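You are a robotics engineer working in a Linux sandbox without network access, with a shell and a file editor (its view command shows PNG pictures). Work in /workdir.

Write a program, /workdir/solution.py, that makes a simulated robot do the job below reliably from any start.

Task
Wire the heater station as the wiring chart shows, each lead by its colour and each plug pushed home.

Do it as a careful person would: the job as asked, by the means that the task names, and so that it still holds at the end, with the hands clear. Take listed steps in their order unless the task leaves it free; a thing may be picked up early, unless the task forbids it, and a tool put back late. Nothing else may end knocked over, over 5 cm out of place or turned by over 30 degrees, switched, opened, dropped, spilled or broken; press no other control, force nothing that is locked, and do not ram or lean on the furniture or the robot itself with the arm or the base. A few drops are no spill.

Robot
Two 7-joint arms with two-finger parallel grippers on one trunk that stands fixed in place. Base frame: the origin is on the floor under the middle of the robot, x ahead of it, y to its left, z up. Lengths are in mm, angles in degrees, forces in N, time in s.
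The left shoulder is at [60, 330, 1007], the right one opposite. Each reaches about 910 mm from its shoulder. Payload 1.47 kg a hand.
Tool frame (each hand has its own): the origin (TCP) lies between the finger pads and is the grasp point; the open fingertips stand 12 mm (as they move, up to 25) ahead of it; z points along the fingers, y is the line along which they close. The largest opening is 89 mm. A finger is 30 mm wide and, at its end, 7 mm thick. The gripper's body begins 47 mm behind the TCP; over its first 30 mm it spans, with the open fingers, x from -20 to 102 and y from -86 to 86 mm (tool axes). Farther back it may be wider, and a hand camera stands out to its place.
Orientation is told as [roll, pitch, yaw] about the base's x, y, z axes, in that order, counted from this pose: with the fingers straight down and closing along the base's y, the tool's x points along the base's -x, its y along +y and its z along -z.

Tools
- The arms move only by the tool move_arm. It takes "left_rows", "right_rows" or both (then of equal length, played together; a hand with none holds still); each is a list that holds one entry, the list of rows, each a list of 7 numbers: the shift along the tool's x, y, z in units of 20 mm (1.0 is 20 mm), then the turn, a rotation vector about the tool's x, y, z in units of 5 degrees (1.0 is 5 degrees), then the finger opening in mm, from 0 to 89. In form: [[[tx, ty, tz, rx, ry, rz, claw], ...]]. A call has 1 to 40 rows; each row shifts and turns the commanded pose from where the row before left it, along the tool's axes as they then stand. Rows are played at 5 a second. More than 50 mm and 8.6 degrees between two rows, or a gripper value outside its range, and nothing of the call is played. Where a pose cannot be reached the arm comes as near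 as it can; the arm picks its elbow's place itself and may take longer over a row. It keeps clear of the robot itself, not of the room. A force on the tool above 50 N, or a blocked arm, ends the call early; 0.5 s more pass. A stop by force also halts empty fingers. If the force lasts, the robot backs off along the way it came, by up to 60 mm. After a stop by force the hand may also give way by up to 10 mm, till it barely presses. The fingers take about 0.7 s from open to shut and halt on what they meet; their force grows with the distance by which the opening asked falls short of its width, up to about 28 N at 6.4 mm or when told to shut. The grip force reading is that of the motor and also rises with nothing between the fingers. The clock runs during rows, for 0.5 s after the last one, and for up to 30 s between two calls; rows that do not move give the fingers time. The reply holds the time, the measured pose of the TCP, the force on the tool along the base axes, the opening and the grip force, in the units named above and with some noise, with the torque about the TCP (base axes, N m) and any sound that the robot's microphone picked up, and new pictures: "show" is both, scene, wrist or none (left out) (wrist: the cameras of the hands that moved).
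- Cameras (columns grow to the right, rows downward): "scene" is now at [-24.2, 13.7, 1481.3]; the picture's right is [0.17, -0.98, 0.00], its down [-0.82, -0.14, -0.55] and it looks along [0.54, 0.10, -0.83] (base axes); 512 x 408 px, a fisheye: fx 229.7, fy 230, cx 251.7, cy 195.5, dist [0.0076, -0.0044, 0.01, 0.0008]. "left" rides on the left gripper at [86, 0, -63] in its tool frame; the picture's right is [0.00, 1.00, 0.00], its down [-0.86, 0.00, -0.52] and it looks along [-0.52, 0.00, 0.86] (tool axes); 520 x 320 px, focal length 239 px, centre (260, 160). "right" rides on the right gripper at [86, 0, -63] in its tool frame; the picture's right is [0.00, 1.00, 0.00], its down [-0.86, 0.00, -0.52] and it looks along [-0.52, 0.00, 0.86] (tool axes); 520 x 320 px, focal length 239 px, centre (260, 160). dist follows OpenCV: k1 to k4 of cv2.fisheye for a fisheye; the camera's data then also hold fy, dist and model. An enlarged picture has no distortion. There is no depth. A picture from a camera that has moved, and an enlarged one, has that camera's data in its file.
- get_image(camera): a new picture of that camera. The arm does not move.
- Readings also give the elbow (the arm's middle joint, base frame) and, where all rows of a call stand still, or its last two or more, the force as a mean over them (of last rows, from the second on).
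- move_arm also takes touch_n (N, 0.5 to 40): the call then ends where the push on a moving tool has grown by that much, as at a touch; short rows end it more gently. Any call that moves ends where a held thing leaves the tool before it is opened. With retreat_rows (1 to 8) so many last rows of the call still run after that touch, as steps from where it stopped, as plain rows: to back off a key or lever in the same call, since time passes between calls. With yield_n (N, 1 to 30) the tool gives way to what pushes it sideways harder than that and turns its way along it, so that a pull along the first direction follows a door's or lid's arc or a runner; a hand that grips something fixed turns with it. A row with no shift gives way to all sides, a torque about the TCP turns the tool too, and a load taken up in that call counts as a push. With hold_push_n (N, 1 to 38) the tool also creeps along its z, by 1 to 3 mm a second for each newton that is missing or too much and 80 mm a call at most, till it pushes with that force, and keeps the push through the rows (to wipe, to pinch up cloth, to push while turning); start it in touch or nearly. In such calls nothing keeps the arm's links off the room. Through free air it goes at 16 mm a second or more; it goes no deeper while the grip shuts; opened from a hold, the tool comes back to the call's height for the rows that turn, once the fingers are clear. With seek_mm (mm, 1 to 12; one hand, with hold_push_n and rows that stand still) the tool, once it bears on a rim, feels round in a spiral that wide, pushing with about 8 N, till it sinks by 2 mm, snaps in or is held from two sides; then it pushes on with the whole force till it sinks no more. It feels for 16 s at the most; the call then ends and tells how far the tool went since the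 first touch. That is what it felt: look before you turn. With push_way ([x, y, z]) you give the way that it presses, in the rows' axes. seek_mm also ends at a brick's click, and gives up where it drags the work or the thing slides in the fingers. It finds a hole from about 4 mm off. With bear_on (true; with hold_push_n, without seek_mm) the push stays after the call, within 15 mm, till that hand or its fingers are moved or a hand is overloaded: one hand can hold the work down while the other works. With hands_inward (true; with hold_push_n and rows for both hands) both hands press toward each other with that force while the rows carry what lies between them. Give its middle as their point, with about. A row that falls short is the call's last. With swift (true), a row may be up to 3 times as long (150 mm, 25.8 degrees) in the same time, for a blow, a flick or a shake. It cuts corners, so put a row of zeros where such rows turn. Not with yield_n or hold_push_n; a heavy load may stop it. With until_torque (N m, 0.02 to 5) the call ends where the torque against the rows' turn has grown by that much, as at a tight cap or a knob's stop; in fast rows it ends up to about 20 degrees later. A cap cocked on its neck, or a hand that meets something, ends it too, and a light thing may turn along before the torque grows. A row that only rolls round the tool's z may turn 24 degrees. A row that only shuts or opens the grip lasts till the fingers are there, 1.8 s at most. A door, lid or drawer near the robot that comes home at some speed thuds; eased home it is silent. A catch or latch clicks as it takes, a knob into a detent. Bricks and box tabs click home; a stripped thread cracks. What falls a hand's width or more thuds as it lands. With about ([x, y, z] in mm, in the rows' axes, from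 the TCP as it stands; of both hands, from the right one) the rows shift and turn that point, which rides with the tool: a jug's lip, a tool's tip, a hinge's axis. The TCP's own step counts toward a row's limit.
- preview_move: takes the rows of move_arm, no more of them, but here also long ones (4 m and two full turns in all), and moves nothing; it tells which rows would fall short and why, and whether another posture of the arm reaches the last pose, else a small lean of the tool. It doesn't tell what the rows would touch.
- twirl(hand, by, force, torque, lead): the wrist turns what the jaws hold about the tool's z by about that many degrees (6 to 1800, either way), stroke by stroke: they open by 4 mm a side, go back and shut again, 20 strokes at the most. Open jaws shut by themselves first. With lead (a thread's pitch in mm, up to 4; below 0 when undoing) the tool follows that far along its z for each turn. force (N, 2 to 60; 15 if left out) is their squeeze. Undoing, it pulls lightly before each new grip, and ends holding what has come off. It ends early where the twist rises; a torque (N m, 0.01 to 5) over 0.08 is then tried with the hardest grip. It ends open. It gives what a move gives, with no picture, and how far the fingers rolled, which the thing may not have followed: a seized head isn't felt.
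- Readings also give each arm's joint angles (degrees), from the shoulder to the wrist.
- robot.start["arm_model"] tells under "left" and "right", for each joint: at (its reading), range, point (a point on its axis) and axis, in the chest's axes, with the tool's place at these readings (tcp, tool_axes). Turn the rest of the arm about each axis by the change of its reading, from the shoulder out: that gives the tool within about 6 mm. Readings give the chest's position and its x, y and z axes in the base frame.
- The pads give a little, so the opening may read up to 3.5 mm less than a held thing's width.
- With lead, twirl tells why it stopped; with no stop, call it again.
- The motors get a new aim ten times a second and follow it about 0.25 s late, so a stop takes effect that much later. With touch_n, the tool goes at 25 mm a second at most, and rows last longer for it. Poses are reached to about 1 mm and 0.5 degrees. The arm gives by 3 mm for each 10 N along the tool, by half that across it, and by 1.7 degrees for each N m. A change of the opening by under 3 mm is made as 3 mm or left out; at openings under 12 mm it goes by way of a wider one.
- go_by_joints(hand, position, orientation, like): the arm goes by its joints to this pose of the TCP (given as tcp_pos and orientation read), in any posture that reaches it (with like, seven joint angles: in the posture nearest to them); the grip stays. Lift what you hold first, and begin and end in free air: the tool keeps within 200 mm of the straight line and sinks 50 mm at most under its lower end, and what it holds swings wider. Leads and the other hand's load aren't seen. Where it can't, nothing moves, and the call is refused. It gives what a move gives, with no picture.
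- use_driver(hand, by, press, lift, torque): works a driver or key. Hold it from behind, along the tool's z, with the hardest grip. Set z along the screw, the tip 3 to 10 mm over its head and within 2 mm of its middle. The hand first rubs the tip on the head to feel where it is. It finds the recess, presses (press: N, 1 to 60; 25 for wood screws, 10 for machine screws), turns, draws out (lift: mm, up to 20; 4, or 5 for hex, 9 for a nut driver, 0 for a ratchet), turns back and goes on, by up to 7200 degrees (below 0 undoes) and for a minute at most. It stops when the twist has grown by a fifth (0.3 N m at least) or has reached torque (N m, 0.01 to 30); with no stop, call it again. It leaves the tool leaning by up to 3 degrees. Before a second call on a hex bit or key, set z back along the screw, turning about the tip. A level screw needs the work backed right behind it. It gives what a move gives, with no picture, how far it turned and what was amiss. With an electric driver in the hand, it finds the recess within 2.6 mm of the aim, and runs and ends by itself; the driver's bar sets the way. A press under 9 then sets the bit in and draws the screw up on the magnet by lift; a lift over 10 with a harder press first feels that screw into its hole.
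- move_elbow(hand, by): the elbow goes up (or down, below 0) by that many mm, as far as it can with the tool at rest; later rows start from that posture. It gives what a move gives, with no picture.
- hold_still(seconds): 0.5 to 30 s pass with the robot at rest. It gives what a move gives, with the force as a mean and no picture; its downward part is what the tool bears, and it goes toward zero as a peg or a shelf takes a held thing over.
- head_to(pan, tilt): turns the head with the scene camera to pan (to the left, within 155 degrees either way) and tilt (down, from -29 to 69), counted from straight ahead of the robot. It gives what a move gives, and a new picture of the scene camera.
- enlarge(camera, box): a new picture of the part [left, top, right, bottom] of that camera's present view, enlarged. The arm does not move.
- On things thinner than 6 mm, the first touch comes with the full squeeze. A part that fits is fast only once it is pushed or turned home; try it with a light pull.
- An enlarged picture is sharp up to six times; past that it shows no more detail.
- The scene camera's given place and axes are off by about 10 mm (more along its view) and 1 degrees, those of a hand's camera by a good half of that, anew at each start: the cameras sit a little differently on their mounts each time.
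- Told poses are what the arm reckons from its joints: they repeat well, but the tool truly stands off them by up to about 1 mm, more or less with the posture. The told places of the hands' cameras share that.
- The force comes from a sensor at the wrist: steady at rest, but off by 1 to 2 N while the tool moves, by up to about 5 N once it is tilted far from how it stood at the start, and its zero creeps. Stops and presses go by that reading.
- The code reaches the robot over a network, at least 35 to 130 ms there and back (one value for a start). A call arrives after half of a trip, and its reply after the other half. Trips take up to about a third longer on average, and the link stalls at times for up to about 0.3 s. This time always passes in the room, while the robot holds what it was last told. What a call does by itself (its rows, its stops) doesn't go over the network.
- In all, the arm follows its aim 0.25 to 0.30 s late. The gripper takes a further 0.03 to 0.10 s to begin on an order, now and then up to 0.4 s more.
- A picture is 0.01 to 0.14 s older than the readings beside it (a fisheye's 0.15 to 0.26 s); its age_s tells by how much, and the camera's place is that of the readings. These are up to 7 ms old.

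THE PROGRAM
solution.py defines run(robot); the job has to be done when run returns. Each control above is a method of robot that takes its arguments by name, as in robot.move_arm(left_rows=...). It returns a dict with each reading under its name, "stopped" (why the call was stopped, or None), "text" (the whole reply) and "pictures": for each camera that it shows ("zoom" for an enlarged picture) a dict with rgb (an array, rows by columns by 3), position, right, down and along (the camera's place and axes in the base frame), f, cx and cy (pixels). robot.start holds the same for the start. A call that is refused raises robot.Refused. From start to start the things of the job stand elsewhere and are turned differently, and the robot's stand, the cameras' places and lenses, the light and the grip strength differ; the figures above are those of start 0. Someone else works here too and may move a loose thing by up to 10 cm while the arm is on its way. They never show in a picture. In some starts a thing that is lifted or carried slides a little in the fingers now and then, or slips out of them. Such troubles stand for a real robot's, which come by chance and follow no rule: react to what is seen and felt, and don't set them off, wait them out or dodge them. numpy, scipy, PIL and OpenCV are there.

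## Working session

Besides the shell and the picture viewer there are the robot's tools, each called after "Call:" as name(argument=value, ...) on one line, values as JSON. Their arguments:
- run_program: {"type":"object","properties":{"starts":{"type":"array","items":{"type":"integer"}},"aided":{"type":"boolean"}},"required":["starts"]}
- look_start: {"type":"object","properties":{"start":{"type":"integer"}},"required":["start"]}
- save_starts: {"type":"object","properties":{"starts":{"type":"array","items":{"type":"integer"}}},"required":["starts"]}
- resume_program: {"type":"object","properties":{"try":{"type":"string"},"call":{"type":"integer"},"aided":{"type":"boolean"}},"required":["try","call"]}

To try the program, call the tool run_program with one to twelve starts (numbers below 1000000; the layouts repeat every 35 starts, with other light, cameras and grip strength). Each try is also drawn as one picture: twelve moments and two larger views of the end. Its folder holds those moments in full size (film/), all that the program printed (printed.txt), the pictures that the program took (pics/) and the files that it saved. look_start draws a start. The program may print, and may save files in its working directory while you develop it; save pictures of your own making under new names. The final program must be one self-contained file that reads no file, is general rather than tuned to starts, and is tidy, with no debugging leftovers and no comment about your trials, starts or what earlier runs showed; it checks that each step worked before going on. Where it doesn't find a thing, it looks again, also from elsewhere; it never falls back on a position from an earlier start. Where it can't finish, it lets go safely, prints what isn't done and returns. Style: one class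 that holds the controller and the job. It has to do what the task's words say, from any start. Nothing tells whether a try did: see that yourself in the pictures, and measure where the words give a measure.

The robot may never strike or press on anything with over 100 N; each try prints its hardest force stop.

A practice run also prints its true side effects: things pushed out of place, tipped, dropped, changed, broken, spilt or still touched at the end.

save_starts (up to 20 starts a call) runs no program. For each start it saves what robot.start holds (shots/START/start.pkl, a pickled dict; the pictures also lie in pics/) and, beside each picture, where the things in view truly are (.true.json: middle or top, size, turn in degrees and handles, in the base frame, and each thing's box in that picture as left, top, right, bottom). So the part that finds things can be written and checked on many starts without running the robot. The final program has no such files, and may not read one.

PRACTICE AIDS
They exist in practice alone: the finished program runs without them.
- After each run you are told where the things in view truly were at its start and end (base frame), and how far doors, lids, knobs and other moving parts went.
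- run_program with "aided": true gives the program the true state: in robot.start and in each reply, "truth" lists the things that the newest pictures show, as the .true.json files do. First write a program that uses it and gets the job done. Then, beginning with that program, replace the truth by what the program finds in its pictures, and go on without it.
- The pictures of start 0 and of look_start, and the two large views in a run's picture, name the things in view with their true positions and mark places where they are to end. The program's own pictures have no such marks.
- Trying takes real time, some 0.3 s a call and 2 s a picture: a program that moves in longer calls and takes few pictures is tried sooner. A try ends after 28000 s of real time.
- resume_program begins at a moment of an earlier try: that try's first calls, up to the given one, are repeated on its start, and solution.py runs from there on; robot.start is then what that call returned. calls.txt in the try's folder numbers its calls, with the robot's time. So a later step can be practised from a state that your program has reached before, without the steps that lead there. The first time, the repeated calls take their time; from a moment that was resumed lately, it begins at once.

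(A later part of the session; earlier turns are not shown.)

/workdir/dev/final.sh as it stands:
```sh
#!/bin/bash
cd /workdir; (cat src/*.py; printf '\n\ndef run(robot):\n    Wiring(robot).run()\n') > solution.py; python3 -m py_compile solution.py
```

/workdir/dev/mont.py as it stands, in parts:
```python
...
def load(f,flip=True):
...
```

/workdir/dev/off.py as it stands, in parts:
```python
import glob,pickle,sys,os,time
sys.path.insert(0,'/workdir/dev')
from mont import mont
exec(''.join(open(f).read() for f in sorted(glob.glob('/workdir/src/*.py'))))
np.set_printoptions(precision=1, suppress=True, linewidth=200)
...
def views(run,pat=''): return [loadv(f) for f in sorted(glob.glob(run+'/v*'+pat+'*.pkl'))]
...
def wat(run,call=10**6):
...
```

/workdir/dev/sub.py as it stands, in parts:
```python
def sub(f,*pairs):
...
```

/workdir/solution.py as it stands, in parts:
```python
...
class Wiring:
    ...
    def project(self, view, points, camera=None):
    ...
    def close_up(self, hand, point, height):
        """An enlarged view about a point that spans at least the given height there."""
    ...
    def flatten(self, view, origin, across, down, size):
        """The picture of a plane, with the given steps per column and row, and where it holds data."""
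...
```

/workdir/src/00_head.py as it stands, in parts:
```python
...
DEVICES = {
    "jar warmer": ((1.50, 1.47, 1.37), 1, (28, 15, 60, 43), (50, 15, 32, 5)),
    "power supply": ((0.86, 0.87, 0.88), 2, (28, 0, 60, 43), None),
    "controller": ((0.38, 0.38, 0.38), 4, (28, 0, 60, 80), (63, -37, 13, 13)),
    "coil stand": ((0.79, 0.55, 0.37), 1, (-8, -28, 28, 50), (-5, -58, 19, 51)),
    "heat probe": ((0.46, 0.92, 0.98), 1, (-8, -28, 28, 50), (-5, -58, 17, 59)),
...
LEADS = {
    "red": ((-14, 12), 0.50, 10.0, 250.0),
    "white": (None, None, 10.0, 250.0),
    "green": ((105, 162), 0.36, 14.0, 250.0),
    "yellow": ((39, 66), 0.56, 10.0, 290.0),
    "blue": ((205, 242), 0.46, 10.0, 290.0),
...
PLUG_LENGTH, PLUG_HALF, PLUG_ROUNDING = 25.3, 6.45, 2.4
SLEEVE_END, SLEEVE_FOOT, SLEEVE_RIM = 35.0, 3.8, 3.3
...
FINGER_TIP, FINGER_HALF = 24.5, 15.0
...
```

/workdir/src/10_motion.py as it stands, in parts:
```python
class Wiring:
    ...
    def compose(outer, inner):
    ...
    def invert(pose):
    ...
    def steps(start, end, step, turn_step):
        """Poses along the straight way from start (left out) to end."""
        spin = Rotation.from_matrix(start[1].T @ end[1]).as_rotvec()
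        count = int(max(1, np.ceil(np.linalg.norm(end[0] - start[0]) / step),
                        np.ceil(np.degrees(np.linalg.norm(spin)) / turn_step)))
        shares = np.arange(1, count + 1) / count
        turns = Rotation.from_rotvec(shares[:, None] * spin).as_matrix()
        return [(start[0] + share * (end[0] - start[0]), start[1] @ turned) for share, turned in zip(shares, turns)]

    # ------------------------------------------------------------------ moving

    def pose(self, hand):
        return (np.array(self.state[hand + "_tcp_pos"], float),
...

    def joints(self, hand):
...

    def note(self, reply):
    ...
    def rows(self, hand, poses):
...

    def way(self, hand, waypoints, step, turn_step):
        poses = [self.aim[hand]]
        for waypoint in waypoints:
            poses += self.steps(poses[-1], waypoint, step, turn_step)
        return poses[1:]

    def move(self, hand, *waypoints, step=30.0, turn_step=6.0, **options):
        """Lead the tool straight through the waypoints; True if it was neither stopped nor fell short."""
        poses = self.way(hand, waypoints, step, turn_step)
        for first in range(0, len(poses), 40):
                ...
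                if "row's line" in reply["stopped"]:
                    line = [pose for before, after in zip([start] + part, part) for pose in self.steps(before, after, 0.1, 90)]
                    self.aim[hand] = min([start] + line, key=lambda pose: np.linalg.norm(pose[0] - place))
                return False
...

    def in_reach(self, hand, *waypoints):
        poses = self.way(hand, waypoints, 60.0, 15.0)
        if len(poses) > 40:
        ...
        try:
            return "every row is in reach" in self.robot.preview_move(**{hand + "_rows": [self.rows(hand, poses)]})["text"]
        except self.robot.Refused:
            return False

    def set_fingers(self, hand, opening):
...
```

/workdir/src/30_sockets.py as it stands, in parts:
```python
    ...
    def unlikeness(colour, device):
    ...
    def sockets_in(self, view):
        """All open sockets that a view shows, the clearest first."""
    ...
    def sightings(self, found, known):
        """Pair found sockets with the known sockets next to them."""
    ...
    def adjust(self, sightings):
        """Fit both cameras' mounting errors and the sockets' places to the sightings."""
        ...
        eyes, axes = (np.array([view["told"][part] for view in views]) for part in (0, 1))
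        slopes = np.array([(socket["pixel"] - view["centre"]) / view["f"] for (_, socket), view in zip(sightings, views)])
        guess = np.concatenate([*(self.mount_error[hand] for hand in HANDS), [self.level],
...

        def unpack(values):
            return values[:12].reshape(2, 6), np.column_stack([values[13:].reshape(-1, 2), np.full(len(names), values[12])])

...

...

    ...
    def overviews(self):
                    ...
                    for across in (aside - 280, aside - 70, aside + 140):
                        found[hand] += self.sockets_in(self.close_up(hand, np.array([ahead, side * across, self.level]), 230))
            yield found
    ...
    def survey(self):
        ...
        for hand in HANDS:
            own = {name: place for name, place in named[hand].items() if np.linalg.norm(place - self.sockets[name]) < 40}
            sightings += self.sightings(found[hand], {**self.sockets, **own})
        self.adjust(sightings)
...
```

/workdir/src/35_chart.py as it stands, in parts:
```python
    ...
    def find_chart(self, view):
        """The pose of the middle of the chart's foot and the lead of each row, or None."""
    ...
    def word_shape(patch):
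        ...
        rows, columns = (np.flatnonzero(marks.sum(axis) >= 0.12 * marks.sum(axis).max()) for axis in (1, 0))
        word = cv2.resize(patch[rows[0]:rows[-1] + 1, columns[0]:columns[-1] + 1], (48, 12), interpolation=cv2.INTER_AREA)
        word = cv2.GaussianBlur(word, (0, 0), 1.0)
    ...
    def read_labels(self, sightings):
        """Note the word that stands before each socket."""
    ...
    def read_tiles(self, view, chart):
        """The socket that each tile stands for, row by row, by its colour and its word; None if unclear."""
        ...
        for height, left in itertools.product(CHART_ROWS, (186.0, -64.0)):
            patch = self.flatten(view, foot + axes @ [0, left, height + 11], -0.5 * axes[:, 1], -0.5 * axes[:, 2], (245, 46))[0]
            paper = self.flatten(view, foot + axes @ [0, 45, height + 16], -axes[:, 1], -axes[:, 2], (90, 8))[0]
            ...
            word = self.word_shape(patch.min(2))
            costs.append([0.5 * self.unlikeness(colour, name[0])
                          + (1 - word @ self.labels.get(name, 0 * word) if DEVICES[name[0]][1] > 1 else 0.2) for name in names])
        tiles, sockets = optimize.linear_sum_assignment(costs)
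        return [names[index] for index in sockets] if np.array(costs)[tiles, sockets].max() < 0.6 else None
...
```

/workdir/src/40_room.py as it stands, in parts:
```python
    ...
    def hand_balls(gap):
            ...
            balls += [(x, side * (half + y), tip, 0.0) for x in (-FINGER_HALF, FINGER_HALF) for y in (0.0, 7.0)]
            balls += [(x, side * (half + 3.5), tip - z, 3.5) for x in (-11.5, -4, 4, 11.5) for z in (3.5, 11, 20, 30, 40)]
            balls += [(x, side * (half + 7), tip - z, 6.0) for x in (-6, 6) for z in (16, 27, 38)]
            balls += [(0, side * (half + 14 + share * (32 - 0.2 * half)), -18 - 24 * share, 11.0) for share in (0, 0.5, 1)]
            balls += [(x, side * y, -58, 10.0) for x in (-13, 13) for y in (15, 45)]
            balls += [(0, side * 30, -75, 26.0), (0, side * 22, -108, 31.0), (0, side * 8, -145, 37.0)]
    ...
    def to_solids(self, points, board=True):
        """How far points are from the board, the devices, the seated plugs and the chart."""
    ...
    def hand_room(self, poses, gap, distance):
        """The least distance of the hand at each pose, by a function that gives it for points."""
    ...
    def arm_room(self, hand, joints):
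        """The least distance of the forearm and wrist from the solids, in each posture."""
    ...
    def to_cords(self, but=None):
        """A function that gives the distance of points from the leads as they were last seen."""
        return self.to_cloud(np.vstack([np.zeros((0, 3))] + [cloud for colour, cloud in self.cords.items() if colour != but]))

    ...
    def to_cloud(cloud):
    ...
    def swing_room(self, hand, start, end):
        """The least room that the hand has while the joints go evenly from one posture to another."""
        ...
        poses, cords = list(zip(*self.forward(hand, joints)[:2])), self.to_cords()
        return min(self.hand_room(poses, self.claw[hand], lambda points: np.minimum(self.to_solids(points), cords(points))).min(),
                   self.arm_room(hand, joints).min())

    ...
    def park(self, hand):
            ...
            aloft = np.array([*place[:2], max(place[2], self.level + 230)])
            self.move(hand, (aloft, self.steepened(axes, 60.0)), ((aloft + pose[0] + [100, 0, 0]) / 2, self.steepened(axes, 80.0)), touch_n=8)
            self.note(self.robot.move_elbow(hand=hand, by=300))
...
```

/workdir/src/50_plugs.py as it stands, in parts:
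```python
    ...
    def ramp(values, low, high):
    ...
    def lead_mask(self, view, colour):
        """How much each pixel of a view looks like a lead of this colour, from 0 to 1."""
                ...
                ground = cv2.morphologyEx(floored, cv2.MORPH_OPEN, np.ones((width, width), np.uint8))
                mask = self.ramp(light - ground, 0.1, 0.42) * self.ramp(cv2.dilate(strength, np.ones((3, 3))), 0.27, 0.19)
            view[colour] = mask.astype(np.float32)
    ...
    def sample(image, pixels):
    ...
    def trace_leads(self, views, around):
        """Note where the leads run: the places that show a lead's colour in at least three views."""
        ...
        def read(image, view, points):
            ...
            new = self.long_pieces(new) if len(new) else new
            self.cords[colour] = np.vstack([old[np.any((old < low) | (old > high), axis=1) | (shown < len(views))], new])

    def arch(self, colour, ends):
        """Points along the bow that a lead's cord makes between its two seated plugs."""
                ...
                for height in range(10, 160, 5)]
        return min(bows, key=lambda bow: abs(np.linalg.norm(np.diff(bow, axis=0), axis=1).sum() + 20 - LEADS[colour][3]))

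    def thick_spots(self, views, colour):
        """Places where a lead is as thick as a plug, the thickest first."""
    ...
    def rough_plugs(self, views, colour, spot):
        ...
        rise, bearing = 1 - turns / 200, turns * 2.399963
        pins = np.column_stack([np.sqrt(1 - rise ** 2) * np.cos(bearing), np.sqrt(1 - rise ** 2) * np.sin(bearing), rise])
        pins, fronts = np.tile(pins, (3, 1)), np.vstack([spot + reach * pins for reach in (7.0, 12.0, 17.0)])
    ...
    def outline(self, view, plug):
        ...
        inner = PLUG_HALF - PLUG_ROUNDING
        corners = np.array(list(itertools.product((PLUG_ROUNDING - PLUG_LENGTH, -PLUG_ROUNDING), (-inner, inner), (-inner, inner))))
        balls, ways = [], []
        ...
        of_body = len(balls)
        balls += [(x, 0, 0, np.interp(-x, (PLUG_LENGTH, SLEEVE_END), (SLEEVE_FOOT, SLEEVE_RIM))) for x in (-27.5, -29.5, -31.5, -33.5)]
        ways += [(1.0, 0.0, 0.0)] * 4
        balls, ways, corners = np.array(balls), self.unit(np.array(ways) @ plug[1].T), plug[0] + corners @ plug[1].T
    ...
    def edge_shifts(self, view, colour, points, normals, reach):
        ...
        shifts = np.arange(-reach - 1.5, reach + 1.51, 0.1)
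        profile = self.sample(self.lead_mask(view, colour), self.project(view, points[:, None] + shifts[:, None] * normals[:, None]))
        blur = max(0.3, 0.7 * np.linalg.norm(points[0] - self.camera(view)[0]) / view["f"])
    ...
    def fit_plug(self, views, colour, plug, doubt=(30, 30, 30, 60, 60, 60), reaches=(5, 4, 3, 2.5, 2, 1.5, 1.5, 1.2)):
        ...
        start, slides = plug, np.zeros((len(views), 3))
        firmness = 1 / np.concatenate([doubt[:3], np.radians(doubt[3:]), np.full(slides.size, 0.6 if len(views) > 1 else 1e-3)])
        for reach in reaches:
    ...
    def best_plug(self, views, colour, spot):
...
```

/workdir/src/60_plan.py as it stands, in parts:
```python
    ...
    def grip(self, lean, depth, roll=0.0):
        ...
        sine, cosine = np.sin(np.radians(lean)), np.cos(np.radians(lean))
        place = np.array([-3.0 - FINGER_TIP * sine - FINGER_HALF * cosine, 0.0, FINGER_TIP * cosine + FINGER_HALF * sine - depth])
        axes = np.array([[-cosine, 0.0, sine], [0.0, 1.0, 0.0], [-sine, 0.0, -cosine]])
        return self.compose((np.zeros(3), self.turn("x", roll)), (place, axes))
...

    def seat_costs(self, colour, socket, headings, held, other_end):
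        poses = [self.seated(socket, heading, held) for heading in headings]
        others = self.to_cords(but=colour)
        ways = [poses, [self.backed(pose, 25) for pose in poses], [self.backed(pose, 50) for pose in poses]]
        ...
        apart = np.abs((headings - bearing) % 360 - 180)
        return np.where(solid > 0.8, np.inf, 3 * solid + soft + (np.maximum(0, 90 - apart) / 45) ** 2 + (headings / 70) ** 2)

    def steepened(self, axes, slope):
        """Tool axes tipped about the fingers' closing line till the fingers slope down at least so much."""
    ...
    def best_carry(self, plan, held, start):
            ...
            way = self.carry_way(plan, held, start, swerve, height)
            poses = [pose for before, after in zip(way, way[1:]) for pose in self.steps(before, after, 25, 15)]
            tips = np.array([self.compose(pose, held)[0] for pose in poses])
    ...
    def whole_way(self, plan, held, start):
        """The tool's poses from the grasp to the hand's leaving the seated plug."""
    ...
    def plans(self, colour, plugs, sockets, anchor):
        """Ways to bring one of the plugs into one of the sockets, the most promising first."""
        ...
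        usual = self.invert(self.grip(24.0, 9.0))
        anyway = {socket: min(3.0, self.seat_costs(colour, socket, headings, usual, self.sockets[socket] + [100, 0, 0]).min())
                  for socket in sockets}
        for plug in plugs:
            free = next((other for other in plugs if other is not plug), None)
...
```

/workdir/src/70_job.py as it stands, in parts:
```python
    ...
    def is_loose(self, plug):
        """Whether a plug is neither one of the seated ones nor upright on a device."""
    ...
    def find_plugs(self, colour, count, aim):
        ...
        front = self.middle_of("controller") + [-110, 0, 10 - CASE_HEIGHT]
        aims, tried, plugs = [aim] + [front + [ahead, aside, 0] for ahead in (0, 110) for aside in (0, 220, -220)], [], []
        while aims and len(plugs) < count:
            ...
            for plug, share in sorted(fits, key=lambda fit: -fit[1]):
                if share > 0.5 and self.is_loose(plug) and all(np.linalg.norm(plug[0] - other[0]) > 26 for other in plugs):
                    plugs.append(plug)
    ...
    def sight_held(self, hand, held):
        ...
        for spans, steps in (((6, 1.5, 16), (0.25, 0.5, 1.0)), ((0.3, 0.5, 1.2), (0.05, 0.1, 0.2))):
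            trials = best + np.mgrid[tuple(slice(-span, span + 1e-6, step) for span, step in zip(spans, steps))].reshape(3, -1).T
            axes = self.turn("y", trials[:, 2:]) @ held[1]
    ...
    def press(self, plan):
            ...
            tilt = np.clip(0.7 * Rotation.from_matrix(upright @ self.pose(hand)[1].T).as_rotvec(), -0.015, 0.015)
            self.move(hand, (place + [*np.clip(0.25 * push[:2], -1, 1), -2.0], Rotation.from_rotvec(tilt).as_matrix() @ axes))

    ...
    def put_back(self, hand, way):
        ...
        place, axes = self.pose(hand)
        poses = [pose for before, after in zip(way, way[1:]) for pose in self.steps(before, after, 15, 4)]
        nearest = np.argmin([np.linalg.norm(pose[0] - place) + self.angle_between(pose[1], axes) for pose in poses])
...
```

```bash
cd /workdir; cp -r src /tmp/src_before; python3 - <<'E'
import sys,glob; sys.path.insert(0,'/workdir/dev')
from sub import *
def rep(f,start,new):
    p='/workdir/src/'+f; L=open(p).read().split('\n'); idx=[i for i,l in enumerate(L) if l.strip().startswith(start)]
    assert len(idx)==1,(f,start,idx); i=idx[0]; ind=L[i][:len(L[i])-len(L[i].lstrip())]
    L[i]='\n'.join(ind+x for x in new.split('\n')); open(p,'w').write('\n'.join(L))
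sub('src/10_motion.py',('''    # ------------------------------------------------------------------ moving
''','''    def along(self, waypoints, step, turn_step):
        """Poses along the straight ways from the first waypoint (left out) through the others."""
        return [pose for start, end in zip(waypoints, waypoints[1:]) for pose in self.steps(start, end, step, turn_step)]

    # ------------------------------------------------------------------ moving
'''),('''    def way(self, hand, waypoints, step, turn_step):
        poses = [self.aim[hand]]
        for waypoint in waypoints:
            poses += self.steps(poses[-1], waypoint, step, turn_step)
        return poses[1:]

''',''),('self.way(hand, waypoints, step, turn_step)','self.along([self.aim[hand], *waypoints], step, turn_step)'),
('self.way(hand, waypoints, 60.0, 15.0)','self.along([self.aim[hand], *waypoints], 60.0, 15.0)'),
('''        return [pose for start, end in zip(waypoints, waypoints[1:]) for pose in self.steps(start, end, step, turn_step)]''','''        return [pose for leg in zip(waypoints, waypoints[1:]) for pose in self.steps(*leg, step, turn_step)]'''),
('''                    self.aim[hand] = min([start] + line, key''','''                    self.aim[hand] = min(line, key'''),
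('''            return "every row is in reach" in self.robot.preview_move(**{hand + "_rows": [self.rows(hand, poses)]})["text"]
        except self.robot.Refused:
            return False
''','''            reply = self.robot.preview_move(**{hand + "_rows": [self.rows(hand, poses)]})
        except self.robot.Refused:
            return False
        return "every row is in reach" in reply["text"]
'''))
rep('10_motion.py','line = [pose for before','line = [start, *self.along([start, *part], 0.1, 90)]')
sub('src/60_plan.py',('[pose for before, after in zip(way, way[1:]) for pose in self.steps(before, after, 25, 15)]','self.along(way, 25, 15)'))
sub('src/70_job.py',('[pose for before, after in zip(way, way[1:]) for pose in self.steps(before, after, 15, 4)]','self.along(way, 15, 4)'))
f='30_sockets.py'
rep(f,'slopes = np.array(','slopes = np.array([(socket["pixel"] - socket["view"]["centre"]) / socket["view"]["f"]\n                   for _, socket in sightings])')
rep(f,'return values[:12].reshape','places = np.column_stack([values[13:].reshape(-1, 2), np.full(len(names), values[12])])\nreturn values[:12].reshape(2, 6), places')
rep(f,'found[hand] += self.sockets_in','view = self.close_up(hand, np.array([ahead, side * across, self.level]), 230)\nfound[hand] += self.sockets_in(view)')
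rep(f,'own = {name: place','own = {name: place for name, place in named[hand].items()\n       if np.linalg.norm(place - self.sockets[name]) < 40}')
f='35_chart.py'
rep(f,'word = cv2.resize(','word = patch[rows[0]:rows[-1] + 1, columns[0]:columns[-1] + 1]\nword = cv2.resize(word, (48, 12), interpolation=cv2.INTER_AREA)')
rep(f,'patch = self.flatten(view, foot','corner = foot + axes @ [0, left, height + 11]\npatch = self.flatten(view, corner, -0.5 * axes[:, 1], -0.5 * axes[:, 2], (245, 46))[0]')
sub('src/'+f,('''            costs.append([0.5 * self.unlikeness(colour, name[0])
                          + (1 - word @ self.labels.get(name, 0 * word) if DEVICES[name[0]][1] > 1 else 0.2) for name in names])
''','''            alike = [word @ self.labels.get(name, 0 * word) if DEVICES[name[0]][1] > 1 else 0.8 for name in names]
            costs.append([0.5 * self.unlikeness(colour, name[0]) + 1 - match for name, match in zip(names, alike)])
'''))
f='40_room.py'
rep(f,'balls += [(x, side * (half + 3.5)','balls += [(x, side * (half + 3.5), tip - z, 3.5)\n          for x in (-11.5, -4, 4, 11.5) for z in (3.5, 11, 20, 30, 40)]')
rep(f,'balls += [(0, side * (half + 14','balls += [(0, side * (half + 14 + share * (32 - 0.2 * half)), -18 - 24 * share, 11.0)\n          for share in (0, 0.5, 1)]')
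rep(f,'return self.to_cloud(np.vstack','clouds = [cloud for colour, cloud in self.cords.items() if colour != but]\nreturn self.to_cloud(np.vstack([np.zeros((0, 3)), *clouds]))')
sub('src/'+f,('''        return min(self.hand_room(poses, self.claw[hand], lambda points: np.minimum(self.to_solids(points), cords(points))).min(),
                   self.arm_room(hand, joints).min())''','''        room = self.hand_room(poses, self.claw[hand], lambda points: np.minimum(self.to_solids(points), cords(points)))
        return min(room.min(), self.arm_room(hand, joints).min())'''))
rep(f,'self.move(hand, (aloft, self.steepened(axes, 60','farther = (aloft + pose[0] + [100, 0, 0]) / 2\nself.move(hand, (aloft, self.steepened(axes, 60.0)), (farther, self.steepened(axes, 80.0)), touch_n=8)')
f='50_plugs.py'
rep(f,'mask = self.ramp(light','colourless = self.ramp(cv2.dilate(strength, np.ones((3, 3))), 0.27, 0.19)\nmask = self.ramp(light - ground, 0.1, 0.42) * colourless')
rep(f,'self.cords[colour] = np.vstack([old','unseen = np.any((old < low) | (old > high), axis=1) | (shown < len(views))\nself.cords[colour] = np.vstack([old[unseen], new])')
rep(f,'return min(bows','lengths = np.linalg.norm(np.diff(bows, axis=1), axis=2).sum(1)\nreturn bows[np.abs(lengths + 20 - LEADS[colour][3]).argmin()]')
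rep(f,'pins = np.column_stack([np.sqrt','flat = np.sqrt(1 - rise ** 2)\npins = np.column_stack([flat * np.cos(bearing), flat * np.sin(bearing), rise])')
rep(f,'corners = np.array(list(itertools.product((PLUG_R','ends = (PLUG_ROUNDING - PLUG_LENGTH, -PLUG_ROUNDING)\ncorners = np.array(list(itertools.product(ends, (-inner, inner), (-inner, inner))))')
rep(f,'balls += [(x, 0, 0, np.interp','balls += [(x, 0, 0, np.interp(-x, (PLUG_LENGTH, SLEEVE_END), (SLEEVE_FOOT, SLEEVE_RIM)))\n          for x in (-27.5, -29.5, -31.5, -33.5)]')
rep(f,'profile = self.sample','pixels = self.project(view, points[:, None] + shifts[:, None] * normals[:, None])\nprofile = self.sample(self.lead_mask(view, colour), pixels)')
rep(f,'firmness = 1 /','view_doubt = np.full(slides.size, 0.6 if len(views) > 1 else 1e-3)\nfirmness = 1 / np.concatenate([doubt[:3], np.radians(doubt[3:]), view_doubt])')
f='60_plan.py'
rep(f,'place = np.array([-3.0','place = np.array([-3.0 - FINGER_TIP * sine - FINGER_HALF * cosine, 0.0,\n                  FINGER_TIP * cosine + FINGER_HALF * sine - depth])')
rep(f,'return np.where(solid > 0.8','costs = 3 * solid + soft + (np.maximum(0, 90 - apart) / 45) ** 2 + (headings / 70) ** 2\nreturn np.where(solid > 0.8, np.inf, costs)')
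sub('src/'+f,('''        anyway = {socket: min(3.0, self.seat_costs(colour, socket, headings, usual, self.sockets[socket] + [100, 0, 0]).min())
                  for socket in sockets}
''','''        anyway = {name: min(3.0, *self.seat_costs(colour, name, headings, usual, self.sockets[name] + [100, 0, 0]))
                  for name in sockets}
'''),('''    def seat_costs(self, colour, socket, headings, held, other_end):
''','''    def seat_costs(self, colour, socket, headings, held, other_end):
        """For each heading of the hand at a socket: how cramped it is there, and how badly the cord runs."""
'''))
f='70_job.py'
rep(f,'aims, tried, plugs =','aims = [aim] + [front + [ahead, aside, 0] for ahead in (0, 110) for aside in (0, 220, -220)]\ntried, plugs = [], []')
rep(f,'if share > 0.5 and self.is_loose','is_new = all(np.linalg.norm(plug[0] - other[0]) > 26 for other in plugs)\nif share > 0.5 and is_new and self.is_loose(plug):')
rep(f,'trials = best +','grid = np.mgrid[tuple(slice(-span, span + 1e-6, step) for span, step in zip(spans, steps))]\ntrials = best + grid.reshape(3, -1).T')
rep(f,'self.move(hand, (place + [*np.clip(0.25','shift = [*np.clip(0.25 * push[:2], -1, 1), -2.0]\nself.move(hand, (place + shift, Rotation.from_rotvec(tilt).as_matrix() @ axes))')
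for p in sorted(glob.glob('/workdir/src/*.py')):
    s=open(p).read().strip('\n')+'\n'
    open(p,'w').write(s if p.endswith('00_head.py') else ('\n\n' if p.endswith('10_motion.py') else '\n')+s)
E
dev/final.sh; awk 'length>120' solution.py | wc -l; grep -n -B2 "^class\|^def run" solution.py; python3 - <<'E'
import re
s=open('/workdir/solution.py').read(); print(len(re.findall(r'\n\n\n',s)), len(re.findall(r'[^\n]\n    # ---',s)), 'self.way(' in s)
E
cat > /tmp/a.py <<'E'
exec(open('/workdir/dev/off.py').read())
run='runs/020_start51'; w=wat(run,270); S=[]
for v in views(run,'survey'): S+=w.sightings(w.sockets_in(v),w.sockets)
w.read_labels(S); w.adjust(S); print(w.level); v=views(run,'chart')[0]; print(w.read_tiles(v,w.find_chart(v)[0])[:3])
plan=pickle.load(open(run+'/p270.pkl','rb'))
vs=views(run,'widewhite')[:4]
for v in vs: v['range']=330.
w.trace_leads(vs,plan['plug'][0]); print([round(w.best_plug(vs,'white',s)[1],2) for s in w.thick_spots(vs,'white')]); w=wat(run,270)
p=next(w.plans('green',[plan['plug']],[plan['socket']],('controller',1))); print(p['cost'],plan['cost'],len(w.whole_way(p,w.invert(p['grip']),w.compose(p['plug'],p['grip']))),w.arch('red',w.wiring['red']).max(0),w.swing_room('left',w.joints('left'),p['posture']))
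E
python3 /tmp/a.py; sed -n '/def wire/,$p' solution.py
```

```text
0
54-
55-
56:class Wiring:
--
1480-
1481-
1482:def run(robot):
2 0 False
790.560855254059
[('power supply', 1), ('controller', 0), ('power supply', 0)]
[]
2.599122470192574 2.599122470192574 10 [668.4 181.9 925.6] 5.92598656409265
    def wire(self, colour, ends):
        """Seat both plugs of a lead, with some tries to spare."""
        known = self.cords.get(colour, ())
        before_sockets = np.mean([self.sockets[name] for name in ends], 0) - [110, 0, 0]
        middle = np.median(known, 0) + [40, 0, 0] if len(known) > 200 else before_sockets
        self.failures = 0
        while self.failures < 5:
            sockets = [name for name in ends if name not in self.filled]
            if not sockets:
                self.cords[colour] = self.arch(colour, ends)
                return
            aim = np.array([*middle[:2], self.level - CASE_HEIGHT + 15])
            plan = self.approach(colour, sockets, next((name for name in ends if name in self.filled), None), aim)
            if plan and self.plug_in(plan):
                self.filled[plan["socket"]], self.cords[colour] = plan, np.zeros((0, 3))
                socket = self.sockets[plan["socket"]]
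                middle = socket + 130 * self.unit((plan["other end"] - socket) * [1, 1, 0])
            else:
                self.failures += 1
                self.park(self.busy)
            if self.sockets_moved:
                self.inspect()

    def work(self):
        """Find the sockets, read the chart, wire every lead and check; gives what is left undone."""
        if not self.survey():
            return ["the sockets could not all be found"]
        self.wiring = self.read_chart()
        if not self.wiring:
            return ["the wiring chart could not be read"]
        for _ in range(3):
            for colour, ends in self.wiring.items():
                self.wire(colour, ends)
            self.inspect()
            if self.popped:
                self.popped = False
                for plan in self.filled.values():
                    self.press_again(plan)
            if len(self.filled) == len(self.sockets):
                break
        return self.missing()

    def missing(self):
        return [f"the {colour} lead is not in socket {name[1] + 1} of the {name[0]}"
                for colour, ends in self.wiring.items() for name in ends if name not in self.filled]

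    def clear_hands(self):
        """Let go of whatever is held and take both hands away."""
        for hand in HANDS:
            if self.claw[hand] == 0:
                self.withdraw(hand, OPEN_TO_TAKE)
            self.park(hand)

    def run(self):
        try:
            undone = self.work()
        except self.robot.Refused as refusal:
            undone = [f"a call was refused: {refusal}", *self.missing()]
        self.clear_hands()
        print("Not done: " + "; ".join(undone) if undone else "All five leads are wired as the chart shows.")


def run(robot):
    Wiring(robot).run()
```

Call:
run_program(starts=[106,142,179,217,254,300,337,374,412,452,490,528])

```text
start 106: the program ran to its end; ended at 946 s after 530 calls; force stops 0; side effects: none; picture: runs/022_start106/film.png
truly, at the start (base frame, mm): red lead middle [588.0, 166.0, 754.0]; red plug middle [590.0, 303.0, 757.0], turned 42.0 degrees; red plug middle [589.0, 29.0, 757.0], turned 134.0 degrees; white lead middle [545.0, 166.0, 754.0]; white plug middle [547.0, 303.0, 757.0], turned 42.0 degrees; white plug middle [546.0, 29.0, 757.0], turned 134.0 degrees; green lead middle [502.0, 166.0, 754.0]; green plug middle [504.0, 305.0, 757.0], turned 60.0 degrees; green plug middle [503.0, 27.0, 757.0], turned 118.0 degrees; yellow lead middle [578.0, -194.0, 754.0]; yellow plug middle [581.0, -57.0, 757.0], turned 24.0 degrees; yellow plug middle [581.0, -331.0, 757.0], turned 150.0 degrees; blue lead middle [520.0, -194.0, 754.0]; blue plug middle [523.0, -57.0, 757.0], turned 24.0 degrees; blue plug middle [523.0, -331.0, 757.0], turned 150.0 degrees; jar warmer middle [709.0, 261.0, 773.0], turned -90.0 degrees
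truly, at the end (base frame, mm): red lead middle [688.0, 78.0, 879.0]; red plug middle [681.0, 43.0, 803.0], turned -159.0 degrees; red plug middle [681.0, 115.0, 803.0], turned 20.0 degrees; white lead middle [690.0, 206.0, 877.0]; white plug middle [682.0, 246.0, 803.0], turned -171.0 degrees; white plug middle [681.0, 156.0, 803.0], turned 19.0 degrees; green lead middle [738.0, -72.0, 846.0]; green plug middle [763.0, -151.0, 801.0], turned 153.0 degrees; green plug middle [681.0, 4.0, 801.0], turned 11.0 degrees; yellow lead middle [690.0, -92.0, 880.0]; yellow plug middle [677.0, -151.0, 803.0], turned 160.0 degrees; yellow plug middle [681.0, -34.0, 803.0], turned -1.0 degrees; blue lead middle [677.0, -176.0, 857.0]; blue plug middle [681.0, -71.0, 803.0], turned -179.0 degrees; blue plug middle [679.0, -280.0, 803.0], turned 30.0 degrees
All five leads are wired as the chart shows.

start 142: the program ran to its end; ended at 969 s after 533 calls; force stops 0; side effects: none; picture: runs/022_start142/film.png
truly, at the start (base frame, mm): red lead middle [576.0, 167.0, 754.0]; red plug middle [577.0, 304.0, 757.0], turned 43.0 degrees; red plug middle [577.0, 31.0, 757.0], turned 135.0 degrees; white lead middle [533.0, 167.0, 754.0]; white plug middle [534.0, 304.0, 757.0], turned 43.0 degrees; white plug middle [534.0, 31.0, 757.0], turned 135.0 degrees; green lead middle [490.0, 167.0, 754.0]; green plug middle [491.0, 306.0, 757.0], turned 60.0 degrees; green plug middle [491.0, 28.0, 757.0], turned 118.0 degrees; yellow lead middle [568.0, -193.0, 754.0]; yellow plug middle [571.0, -56.0, 757.0], turned 24.0 degrees; yellow plug middle [571.0, -329.0, 757.0], turned 150.0 degrees; blue lead middle [510.0, -193.0, 754.0]; blue plug middle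 [513.0, -56.0, 757.0], turned 24.0 degrees; blue plug middle [513.0, -329.0, 757.0], turned 150.0 degrees; coil stand middle [658.0, -177.0, 796.0], turned -90.0 degrees
truly, at the end (base frame, mm): red lead middle [677.0, 80.0, 879.0]; red plug middle [669.0, 45.0, 803.0], turned -159.0 degrees; red plug middle [669.0, 117.0, 803.0], turned 22.0 degrees; white lead middle [677.0, 198.0, 877.0]; white plug middle [669.0, 248.0, 803.0], turned 150.0 degrees; white plug middle [669.0, 158.0, 803.0], turned 10.0 degrees; green lead middle [727.0, -71.0, 845.0]; green plug middle [753.0, -149.0, 801.0], turned 152.0 degrees; green plug middle [670.0, 6.0, 801.0], turned 11.0 degrees; yellow lead middle [680.0, -89.0, 880.0]; yellow plug middle [666.0, -149.0, 803.0], turned 160.0 degrees; blue lead middle [667.0, -174.0, 858.0]; blue plug middle [670.0, -70.0, 803.0], turned 179.0 degrees; blue plug middle [670.0, -277.0, 803.0], turned 29.0 degrees
All five leads are wired as the chart shows.

start 179: the program ran to its end; ended at 941 s after 529 calls; force stops 0; side effects: none; picture: runs/022_start179/film.png
truly, at the start (base frame, mm): red lead middle [526.0, 123.0, 754.0]; red plug middle [529.0, 259.0, 757.0], turned 42.0 degrees; red plug middle [526.0, -14.0, 757.0], turned 134.0 degrees; white lead middle [483.0, 123.0, 754.0]; white plug middle [486.0, 260.0, 757.0], turned 42.0 degrees; white plug middle [483.0, -14.0, 757.0], turned 134.0 degrees; green lead middle [440.0, 124.0, 754.0]; green plug middle [443.0, 263.0, 757.0], turned 59.0 degrees; green plug middle [440.0, -15.0, 757.0], turned 118.0 degrees; yellow lead middle [513.0, -237.0, 754.0]; yellow plug middle [518.0, -101.0, 757.0], turned 23.0 degrees; yellow plug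 middle [515.0, -374.0, 757.0], turned 149.0 degrees; blue lead middle [455.0, -237.0, 754.0]; blue plug middle [460.0, -100.0, 757.0], turned 23.0 degrees; blue plug middle [457.0, -373.0, 757.0], turned 149.0 degrees; coil stand middle [603.0, -223.0, 796.0], turned -91.0 degrees
truly, at the end (base frame, mm): red lead middle [627.0, 33.0, 879.0]; red plug middle [618.0, -1.0, 803.0], turned -160.0 degrees; red plug middle [619.0, 71.0, 803.0], turned 10.0 degrees; white lead middle [627.0, 152.0, 878.0]; white plug middle [621.0, 202.0, 803.0], turned 140.0 degrees; white plug middle [620.0, 111.0, 803.0], turned 10.0 degrees; green lead middle [674.0, -119.0, 842.0]; green plug middle [699.0, -196.0, 801.0], turned 154.0 degrees; green plug middle [618.0, -40.0, 801.0], turned 0.0 degrees; yellow lead middle [627.0, -135.0, 880.0]; yellow plug middle [612.0, -195.0, 803.0], turned 160.0 degrees; blue lead middle [612.0, -220.0, 858.0]; blue plug middle [617.0, -116.0, 803.0], turned 170.0 degrees; blue plug middle [614.0, -323.0, 803.0], turned 41.0 degrees; wand dock middle [642.0, -339.0, 808.0], turned -91.0 degrees; coil stand middle [603.0, -223.0, 796.0], turned -91.0 degrees
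All five leads are wired as the chart shows.

start 217: the program ran to its end; ended at 1004 s after 538 calls; force stops 0; side effects: none; picture: runs/022_start217/film.png
truly, at the start (base frame, mm): red lead middle [575.0, 211.0, 754.0]; red plug middle [573.0, 348.0, 757.0], turned 44.0 degrees; red plug middle [579.0, 75.0, 757.0], turned 136.0 degrees; white lead middle [532.0, 210.0, 754.0]; white plug middle [530.0, 347.0, 757.0], turned 44.0 degrees; white plug middle [536.0, 74.0, 757.0], turned 136.0 degrees; green lead middle [489.0, 209.0, 754.0]; green plug middle [487.0, 348.0, 757.0], turned 61.0 degrees; green plug middle [493.0, 70.0, 757.0], turned 120.0 degrees; yellow lead middle [574.0, -149.0, 754.0]; yellow plug middle [574.0, -12.0, 757.0], turned 25.0 degrees; yellow plug middle [580.0, -286.0, 757.0], turned 151.0 degrees; blue lead middle [516.0, -150.0, 754.0]; blue plug middle [516.0, -13.0, 757.0], turned 25.0 degrees; blue plug middle [522.0, -287.0, 757.0], turned 151.0 degrees; power supply middle [697.0, 184.0, 771.0], turned -89.0 degrees
truly, at the end (base frame, mm): red lead middle [676.0, 126.0, 879.0]; red plug middle [671.0, 90.0, 803.0], turned -159.0 degrees; red plug middle [670.0, 163.0, 803.0], turned 40.0 degrees; white lead middle [677.0, 243.0, 877.0]; white plug middle [669.0, 203.0, 803.0], turned -11.0 degrees; green lead middle [731.0, -24.0, 845.0]; green plug middle [758.0, -102.0, 801.0], turned 152.0 degrees; green plug middle [672.0, 52.0, 801.0], turned 11.0 degrees; yellow lead middle [684.0, -43.0, 880.0]; yellow plug middle [671.0, -104.0, 803.0], turned 160.0 degrees; yellow plug middle [673.0, 14.0, 803.0], turned 0.0 degrees; blue lead middle [672.0, -128.0, 857.0]; blue plug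 middle [674.0, -24.0, 803.0], turned 179.0 degrees; blue plug middle [678.0, -232.0, 803.0], turned 31.0 degrees
All five leads are wired as the chart shows.

start 254: the program ran to its end; ended at 994 s after 535 calls; force stops 0; side effects: none; picture: runs/022_start254/film.png
truly, at the start (base frame, mm): red lead middle [577.0, 297.0, 754.0]; red plug middle [575.0, 434.0, 757.0], turned 44.0 degrees; red plug middle [582.0, 160.0, 757.0], turned 136.0 degrees; white lead middle [534.0, 296.0, 754.0]; white plug middle [532.0, 433.0, 757.0], turned 44.0 degrees; white plug middle [539.0, 159.0, 757.0], turned 136.0 degrees; green lead middle [491.0, 295.0, 754.0]; green plug middle [489.0, 434.0, 757.0], turned 61.0 degrees; green plug middle [496.0, 156.0, 757.0], turned 120.0 degrees; yellow lead middle [577.0, -63.0, 754.0]; yellow plug middle [577.0, 74.0, 757.0], turned 25.0 degrees; yellow plug middle [583.0, -200.0, 757.0], turned 151.0 degrees; blue lead middle [519.0, -64.0, 754.0]; blue plug middle [519.0, 72.0, 757.0], turned 25.0 degrees; blue plug middle [525.0, -201.0, 757.0], turned 151.0 degrees; coil stand middle [667.0, -46.0, 796.0], turned -89.0 degrees
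truly, at the end (base frame, mm): red lead middle [681.0, 212.0, 879.0]; red plug middle [674.0, 176.0, 803.0], turned -159.0 degrees; red plug middle [672.0, 249.0, 803.0], turned 21.0 degrees; white lead middle [679.0, 331.0, 877.0]; white plug middle [671.0, 290.0, 803.0], turned 21.0 degrees; green lead middle [734.0, 63.0, 845.0]; green plug middle [760.0, -15.0, 801.0], turned 153.0 degrees; green plug middle [675.0, 138.0, 801.0], turned 12.0 degrees; yellow lead middle [686.0, 43.0, 880.0]; yellow plug middle [674.0, -17.0, 803.0], turned 158.0 degrees; yellow plug middle [676.0, 100.0, 803.0], turned 0.0 degrees; blue lead middle [675.0, -42.0, 857.0]; blue plug middle [677.0, 62.0, 803.0], turned 180.0 degrees; blue plug middle [681.0, -146.0, 803.0], turned 30.0 degrees; jar warmer middle [697.0, 395.0, 773.0], turned -89.0 degrees
All five leads are wired as the chart shows.

start 300: the program ran to its end; ended at 1292 s after 677 calls; force stops 0; side effects: none; picture: runs/022_start300/film.png
truly, at the start (base frame, mm): red lead middle [587.0, 281.0, 754.0]; red plug middle [590.0, 418.0, 757.0], turned 42.0 degrees; red plug middle [588.0, 145.0, 757.0], turned 134.0 degrees; white lead middle [544.0, 282.0, 754.0]; white plug middle [547.0, 418.0, 757.0], turned 42.0 degrees; white plug middle [545.0, 145.0, 757.0], turned 134.0 degrees; green lead middle [501.0, 282.0, 754.0]; green plug middle [504.0, 421.0, 757.0], turned 60.0 degrees; green plug middle [502.0, 143.0, 757.0], turned 118.0 degrees; yellow lead middle [577.0, -79.0, 754.0]; yellow plug middle [580.0, 58.0, 757.0], turned 23.0 degrees; yellow plug middle [579.0, -215.0, 757.0], turned 150.0 degrees; blue lead middle [519.0, -78.0, 754.0]; blue plug middle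 [522.0, 58.0, 757.0], turned 23.0 degrees; blue plug middle [521.0, -215.0, 757.0], turned 150.0 degrees; coil stand middle [667.0, -64.0, 796.0], turned -90.0 degrees
truly, at the end (base frame, mm): red lead middle [681.0, 190.0, 879.0]; red plug middle [669.0, 151.0, 803.0], turned -158.0 degrees; red plug middle [681.0, 231.0, 803.0], turned 20.0 degrees; white lead middle [687.0, 320.0, 878.0]; white plug middle [681.0, 271.0, 803.0], turned 20.0 degrees; green lead middle [731.0, 39.0, 844.0]; green plug middle [762.0, -36.0, 801.0], turned 156.0 degrees; green plug middle [669.0, 113.0, 801.0], turned 11.0 degrees; yellow lead middle [678.0, 18.0, 882.0]; yellow plug middle [675.0, -36.0, 803.0], turned 169.0 degrees; yellow plug middle [668.0, 75.0, 803.0], turned -3.0 degrees; blue lead middle [671.0, -64.0, 860.0]; blue plug middle [668.0, 37.0, 803.0], turned -179.0 degrees; blue plug middle [678.0, -164.0, 803.0], turned 30.0 degrees
All five leads are wired as the chart shows.

start 337: the program ran to its end; ended at 1254 s after 665 calls; force stops 0; side effects: none; picture: runs/022_start337/film.png
truly, at the start (base frame, mm): red lead middle [579.0, 219.0, 754.0]; red plug middle [580.0, 356.0, 757.0], turned 43.0 degrees; red plug middle [581.0, 82.0, 757.0], turned 135.0 degrees; white lead middle [536.0, 219.0, 754.0]; white plug middle [537.0, 355.0, 757.0], turned 43.0 degrees; white plug middle [538.0, 82.0, 757.0], turned 135.0 degrees; green lead middle [493.0, 218.0, 754.0]; green plug middle [494.0, 357.0, 757.0], turned 60.0 degrees; green plug middle [495.0, 79.0, 757.0], turned 119.0 degrees; yellow lead middle [573.0, -141.0, 754.0]; yellow plug middle [575.0, -4.0, 757.0], turned 24.0 degrees; yellow plug middle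 [576.0, -278.0, 757.0], turned 150.0 degrees; blue lead middle [515.0, -142.0, 754.0]; blue plug middle [517.0, -5.0, 757.0], turned 24.0 degrees; blue plug middle [518.0, -278.0, 757.0], turned 150.0 degrees; coil stand middle [663.0, -126.0, 796.0], turned -90.0 degrees
truly, at the end (base frame, mm): red lead middle [680.0, 131.0, 879.0]; red plug middle [673.0, 97.0, 803.0], turned -159.0 degrees; red plug middle [673.0, 169.0, 803.0], turned 21.0 degrees; white lead middle [678.0, 258.0, 878.0]; white plug middle [673.0, 209.0, 803.0], turned 20.0 degrees; green lead middle [729.0, -25.0, 840.0]; green plug middle [757.0, -97.0, 801.0], turned 64.0 degrees; green plug middle [673.0, 58.0, 801.0], turned 12.0 degrees; yellow lead middle [683.0, -38.0, 880.0]; yellow plug middle [671.0, -97.0, 803.0], turned 161.0 degrees; yellow plug middle [673.0, 20.0, 803.0], turned -1.0 degrees; blue lead middle [670.0, -122.0, 857.0]; blue plug middle [673.0, -17.0, 803.0], turned 180.0 degrees; blue plug middle [673.0, -225.0, 803.0], turned 31.0 degrees
All five leads are wired as the chart shows.

start 374: the program ran to its end; ended at 969 s after 544 calls; force stops 0; side effects: none; picture: runs/022_start374/film.png
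truly, at the start (base frame, mm): red lead middle [581.0, 180.0, 754.0]; red plug middle [582.0, 317.0, 757.0], turned 43.0 degrees; red plug middle [582.0, 43.0, 757.0], turned 135.0 degrees; white lead middle [538.0, 180.0, 754.0]; white plug middle [539.0, 317.0, 757.0], turned 43.0 degrees; white plug middle [539.0, 43.0, 757.0], turned 135.0 degrees; green lead middle [495.0, 180.0, 754.0]; green plug middle [496.0, 319.0, 757.0], turned 60.0 degrees; green plug middle [496.0, 41.0, 757.0], turned 118.0 degrees; yellow lead middle [573.0, -180.0, 754.0]; yellow plug middle [575.0, -43.0, 757.0], turned 24.0 degrees; yellow plug middle [576.0, -317.0, 757.0], turned 150.0 degrees; blue lead middle [515.0, -180.0, 754.0]; blue plug middle [517.0, -43.0, 757.0], turned 24.0 degrees; blue plug middle [518.0, -317.0, 757.0], turned 150.0 degrees; coil stand middle [663.0, -165.0, 796.0], turned -90.0 degrees
truly, at the end (base frame, mm): red lead middle [682.0, 91.0, 879.0]; red plug middle [674.0, 57.0, 803.0], turned 172.0 degrees; red plug middle [675.0, 130.0, 803.0], turned 21.0 degrees; white lead middle [682.0, 220.0, 877.0]; white plug middle [674.0, 260.0, 803.0], turned -170.0 degrees; white plug middle [674.0, 170.0, 803.0], turned 21.0 degrees; green lead middle [732.0, -57.0, 845.0]; green plug middle [758.0, -137.0, 801.0], turned 152.0 degrees; green plug middle [675.0, 19.0, 801.0], turned 11.0 degrees; yellow lead middle [684.0, -77.0, 880.0]; yellow plug middle [670.0, -137.0, 803.0], turned 159.0 degrees; yellow plug middle [675.0, -19.0, 803.0], turned -1.0 degrees; blue lead middle [671.0, -161.0, 858.0]; blue plug middle [675.0, -57.0, 803.0], turned 180.0 degrees; blue plug middle [675.0, -264.0, 803.0], turned 30.0 degrees
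All five leads are wired as the chart shows.

start 412: the program ran to its end; ended at 995 s after 536 calls; force stops 0; side effects: none; picture: runs/022_start412/film.png
truly, at the start (base frame, mm): red lead middle [573.0, 184.0, 754.0]; red plug middle [571.0, 321.0, 757.0], turned 44.0 degrees; red plug middle [578.0, 48.0, 757.0], turned 136.0 degrees; white lead middle [530.0, 183.0, 754.0]; white plug middle [528.0, 320.0, 757.0], turned 44.0 degrees; white plug middle [535.0, 47.0, 757.0], turned 136.0 degrees; green lead middle [487.0, 182.0, 754.0]; green plug middle [485.0, 321.0, 757.0], turned 61.0 degrees; green plug middle [492.0, 43.0, 757.0], turned 120.0 degrees; yellow lead middle [573.0, -176.0, 754.0]; yellow plug middle [573.0, -39.0, 757.0], turned 25.0 degrees; yellow plug middle [579.0, -312.0, 757.0], turned 151.0 degrees; blue lead middle [515.0, -177.0, 754.0]; blue plug middle [515.0, -40.0, 757.0], turned 25.0 degrees; blue plug middle [521.0, -314.0, 757.0], turned 151.0 degrees; jar warmer middle [692.0, 282.0, 773.0], turned -89.0 degrees
truly, at the end (base frame, mm): red lead middle [674.0, 99.0, 880.0]; red plug middle [669.0, 63.0, 803.0], turned -158.0 degrees; red plug middle [668.0, 136.0, 803.0], turned 40.0 degrees; white lead middle [672.0, 225.0, 878.0]; white plug middle [665.0, 266.0, 803.0], turned 150.0 degrees; white plug middle [667.0, 176.0, 803.0], turned 20.0 degrees; green lead middle [729.0, -51.0, 844.0]; green plug middle [757.0, -129.0, 801.0], turned 153.0 degrees; green plug middle [670.0, 25.0, 801.0], turned 12.0 degrees; yellow lead middle [681.0, -70.0, 880.0]; yellow plug middle [670.0, -131.0, 803.0], turned 158.0 degrees; yellow plug middle [671.0, -13.0, 803.0], turned 0.0 degrees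; blue lead middle [670.0, -155.0, 857.0]; blue plug middle [672.0, -51.0, 803.0], turned -179.0 degrees; blue plug middle [676.0, -259.0, 803.0], turned 30.0 degrees
All five leads are wired as the chart shows.

start 452: the program ran to its end; ended at 968 s after 543 calls; force stops 0; side effects: none; picture: runs/022_start452/film.png
truly, at the start (base frame, mm): red lead middle [582.0, 195.0, 754.0]; red plug middle [584.0, 332.0, 757.0], turned 45.0 degrees; red plug middle [584.0, 58.0, 757.0], turned 132.0 degrees; white lead middle [539.0, 195.0, 754.0]; white plug middle [541.0, 332.0, 757.0], turned 45.0 degrees; white plug middle [541.0, 58.0, 757.0], turned 132.0 degrees; green lead middle [496.0, 195.0, 754.0]; green plug middle [498.0, 334.0, 757.0], turned 60.0 degrees; green plug middle [498.0, 56.0, 757.0], turned 118.0 degrees; yellow lead middle [574.0, -165.0, 754.0]; yellow plug middle [577.0, -28.0, 757.0], turned 27.0 degrees; yellow plug middle [577.0, -302.0, 757.0], turned 148.0 degrees; blue lead middle [516.0, -165.0, 754.0]; blue plug middle [519.0, -28.0, 757.0], turned 27.0 degrees; blue plug middle [519.0, -302.0, 757.0], turned 148.0 degrees; power supply middle [704.0, 165.0, 771.0], turned -90.0 degrees
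truly, at the end (base frame, mm): red lead middle [684.0, 108.0, 879.0]; red plug middle [676.0, 72.0, 803.0], turned -159.0 degrees; red plug middle [676.0, 145.0, 803.0], turned 10.0 degrees; white lead middle [685.0, 225.0, 877.0]; white plug middle [676.0, 185.0, 803.0], turned -9.0 degrees; green lead middle [733.0, -44.0, 844.0]; green plug middle [759.0, -121.0, 801.0], turned 153.0 degrees; green plug middle [676.0, 34.0, 801.0], turned 11.0 degrees; yellow lead middle [685.0, -62.0, 880.0]; yellow plug middle [672.0, -121.0, 803.0], turned 160.0 degrees; yellow plug middle [676.0, -4.0, 803.0], turned -1.0 degrees; blue lead middle [672.0, -146.0, 857.0]; blue plug middle [676.0, -42.0, 803.0], turned 180.0 degrees; blue plug middle [676.0, -250.0, 803.0], turned 32.0 degrees
All five leads are wired as the chart shows.

start 490: the program ran to its end; ended at 1254 s after 678 calls; force stops 0; side effects: none; picture: runs/022_start490/film.png
truly, at the start (base frame, mm): red lead middle [576.0, 127.0, 754.0]; red plug middle [577.0, 264.0, 757.0], turned 43.0 degrees; red plug middle [577.0, -10.0, 757.0], turned 135.0 degrees; white lead middle [533.0, 127.0, 754.0]; white plug middle [534.0, 264.0, 757.0], turned 43.0 degrees; white plug middle [534.0, -10.0, 757.0], turned 135.0 degrees; green lead middle [490.0, 127.0, 754.0]; green plug middle [491.0, 266.0, 757.0], turned 60.0 degrees; green plug middle [491.0, -12.0, 757.0], turned 118.0 degrees; yellow lead middle [567.0, -233.0, 754.0]; yellow plug middle [570.0, -96.0, 757.0], turned 24.0 degrees; yellow plug middle [570.0, -370.0, 757.0], turned 150.0 degrees; blue lead middle [509.0, -233.0, 754.0]; blue plug middle [512.0, -96.0, 757.0], turned 24.0 degrees; blue plug middle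 [512.0, -370.0, 757.0], turned 150.0 degrees; coil stand middle [657.0, -218.0, 796.0], turned -90.0 degrees
truly, at the end (base frame, mm): red lead middle [674.0, 38.0, 880.0]; red plug middle [669.0, 4.0, 803.0], turned -160.0 degrees; red plug middle [669.0, 77.0, 803.0], turned 39.0 degrees; white lead middle [689.0, 174.0, 872.0]; white plug middle [683.0, 229.0, 803.0], turned -171.0 degrees; white plug middle [669.0, 117.0, 803.0], turned 18.0 degrees; green lead middle [726.0, -113.0, 843.0]; green plug middle [752.0, -190.0, 801.0], turned 152.0 degrees; green plug middle [669.0, -34.0, 801.0], turned 9.0 degrees; yellow lead middle [679.0, -130.0, 880.0]; yellow plug middle [665.0, -189.0, 803.0], turned 159.0 degrees; yellow plug middle [669.0, -72.0, 803.0], turned 1.0 degrees; blue lead middle [666.0, -214.0, 858.0]; blue plug middle [669.0, -110.0, 803.0], turned 179.0 degrees; blue plug middle [670.0, -317.0, 803.0], turned 31.0 degrees; wand dock middle [698.0, -333.0, 808.0], turned -90.0 degrees
All five leads are wired as the chart shows.

start 528: the program ran to its end; ended at 992 s after 535 calls; force stops 0; side effects: none; picture: runs/022_start528/film.png
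truly, at the start (base frame, mm): red lead middle [571.0, 112.0, 754.0]; red plug middle [571.0, 249.0, 757.0], turned 43.0 degrees; red plug middle [573.0, -25.0, 757.0], turned 135.0 degrees; white lead middle [528.0, 112.0, 754.0]; white plug middle [528.0, 248.0, 757.0], turned 43.0 degrees; white plug middle [530.0, -25.0, 757.0], turned 135.0 degrees; green lead middle [485.0, 111.0, 754.0]; green plug middle [485.0, 250.0, 757.0], turned 60.0 degrees; green plug middle [487.0, -28.0, 757.0], turned 119.0 degrees; yellow lead middle [564.0, -248.0, 754.0]; yellow plug middle [566.0, -111.0, 757.0], turned 24.0 degrees; yellow plug middle [568.0, -385.0, 757.0], turned 150.0 degrees; blue lead middle [506.0, -248.0, 754.0]; blue plug middle [508.0, -112.0, 757.0], turned 24.0 degrees; blue plug middle [510.0, -385.0, 757.0], turned 150.0 degrees; coil stand middle [654.0, -233.0, 796.0], turned -90.0 degrees
truly, at the end (base frame, mm): red lead middle [671.0, 23.0, 880.0]; red plug middle [664.0, 62.0, 803.0], turned 140.0 degrees; red plug middle [665.0, -10.0, 803.0], turned 22.0 degrees; white lead middle [672.0, 142.0, 877.0]; white plug middle [664.0, 192.0, 803.0], turned 150.0 degrees; white plug middle [664.0, 102.0, 803.0], turned 1.0 degrees; green lead middle [721.0, -128.0, 840.0]; green plug middle [749.0, -204.0, 801.0], turned 152.0 degrees; green plug middle [665.0, -49.0, 801.0], turned 9.0 degrees; yellow lead middle [675.0, -144.0, 880.0]; yellow plug middle [662.0, -204.0, 803.0], turned 159.0 degrees; blue lead middle [662.0, -229.0, 857.0]; blue plug middle [665.0, -124.0, 803.0], turned -180.0 degrees; blue plug middle [667.0, -332.0, 803.0], turned 29.0 degrees; red tape gun middle [504.0, 659.0, 769.0], turned 10.0 degrees; coil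 stand middle [654.0, -233.0, 796.0], turned -90.0 degrees
All five leads are wired as the chart shows.
```

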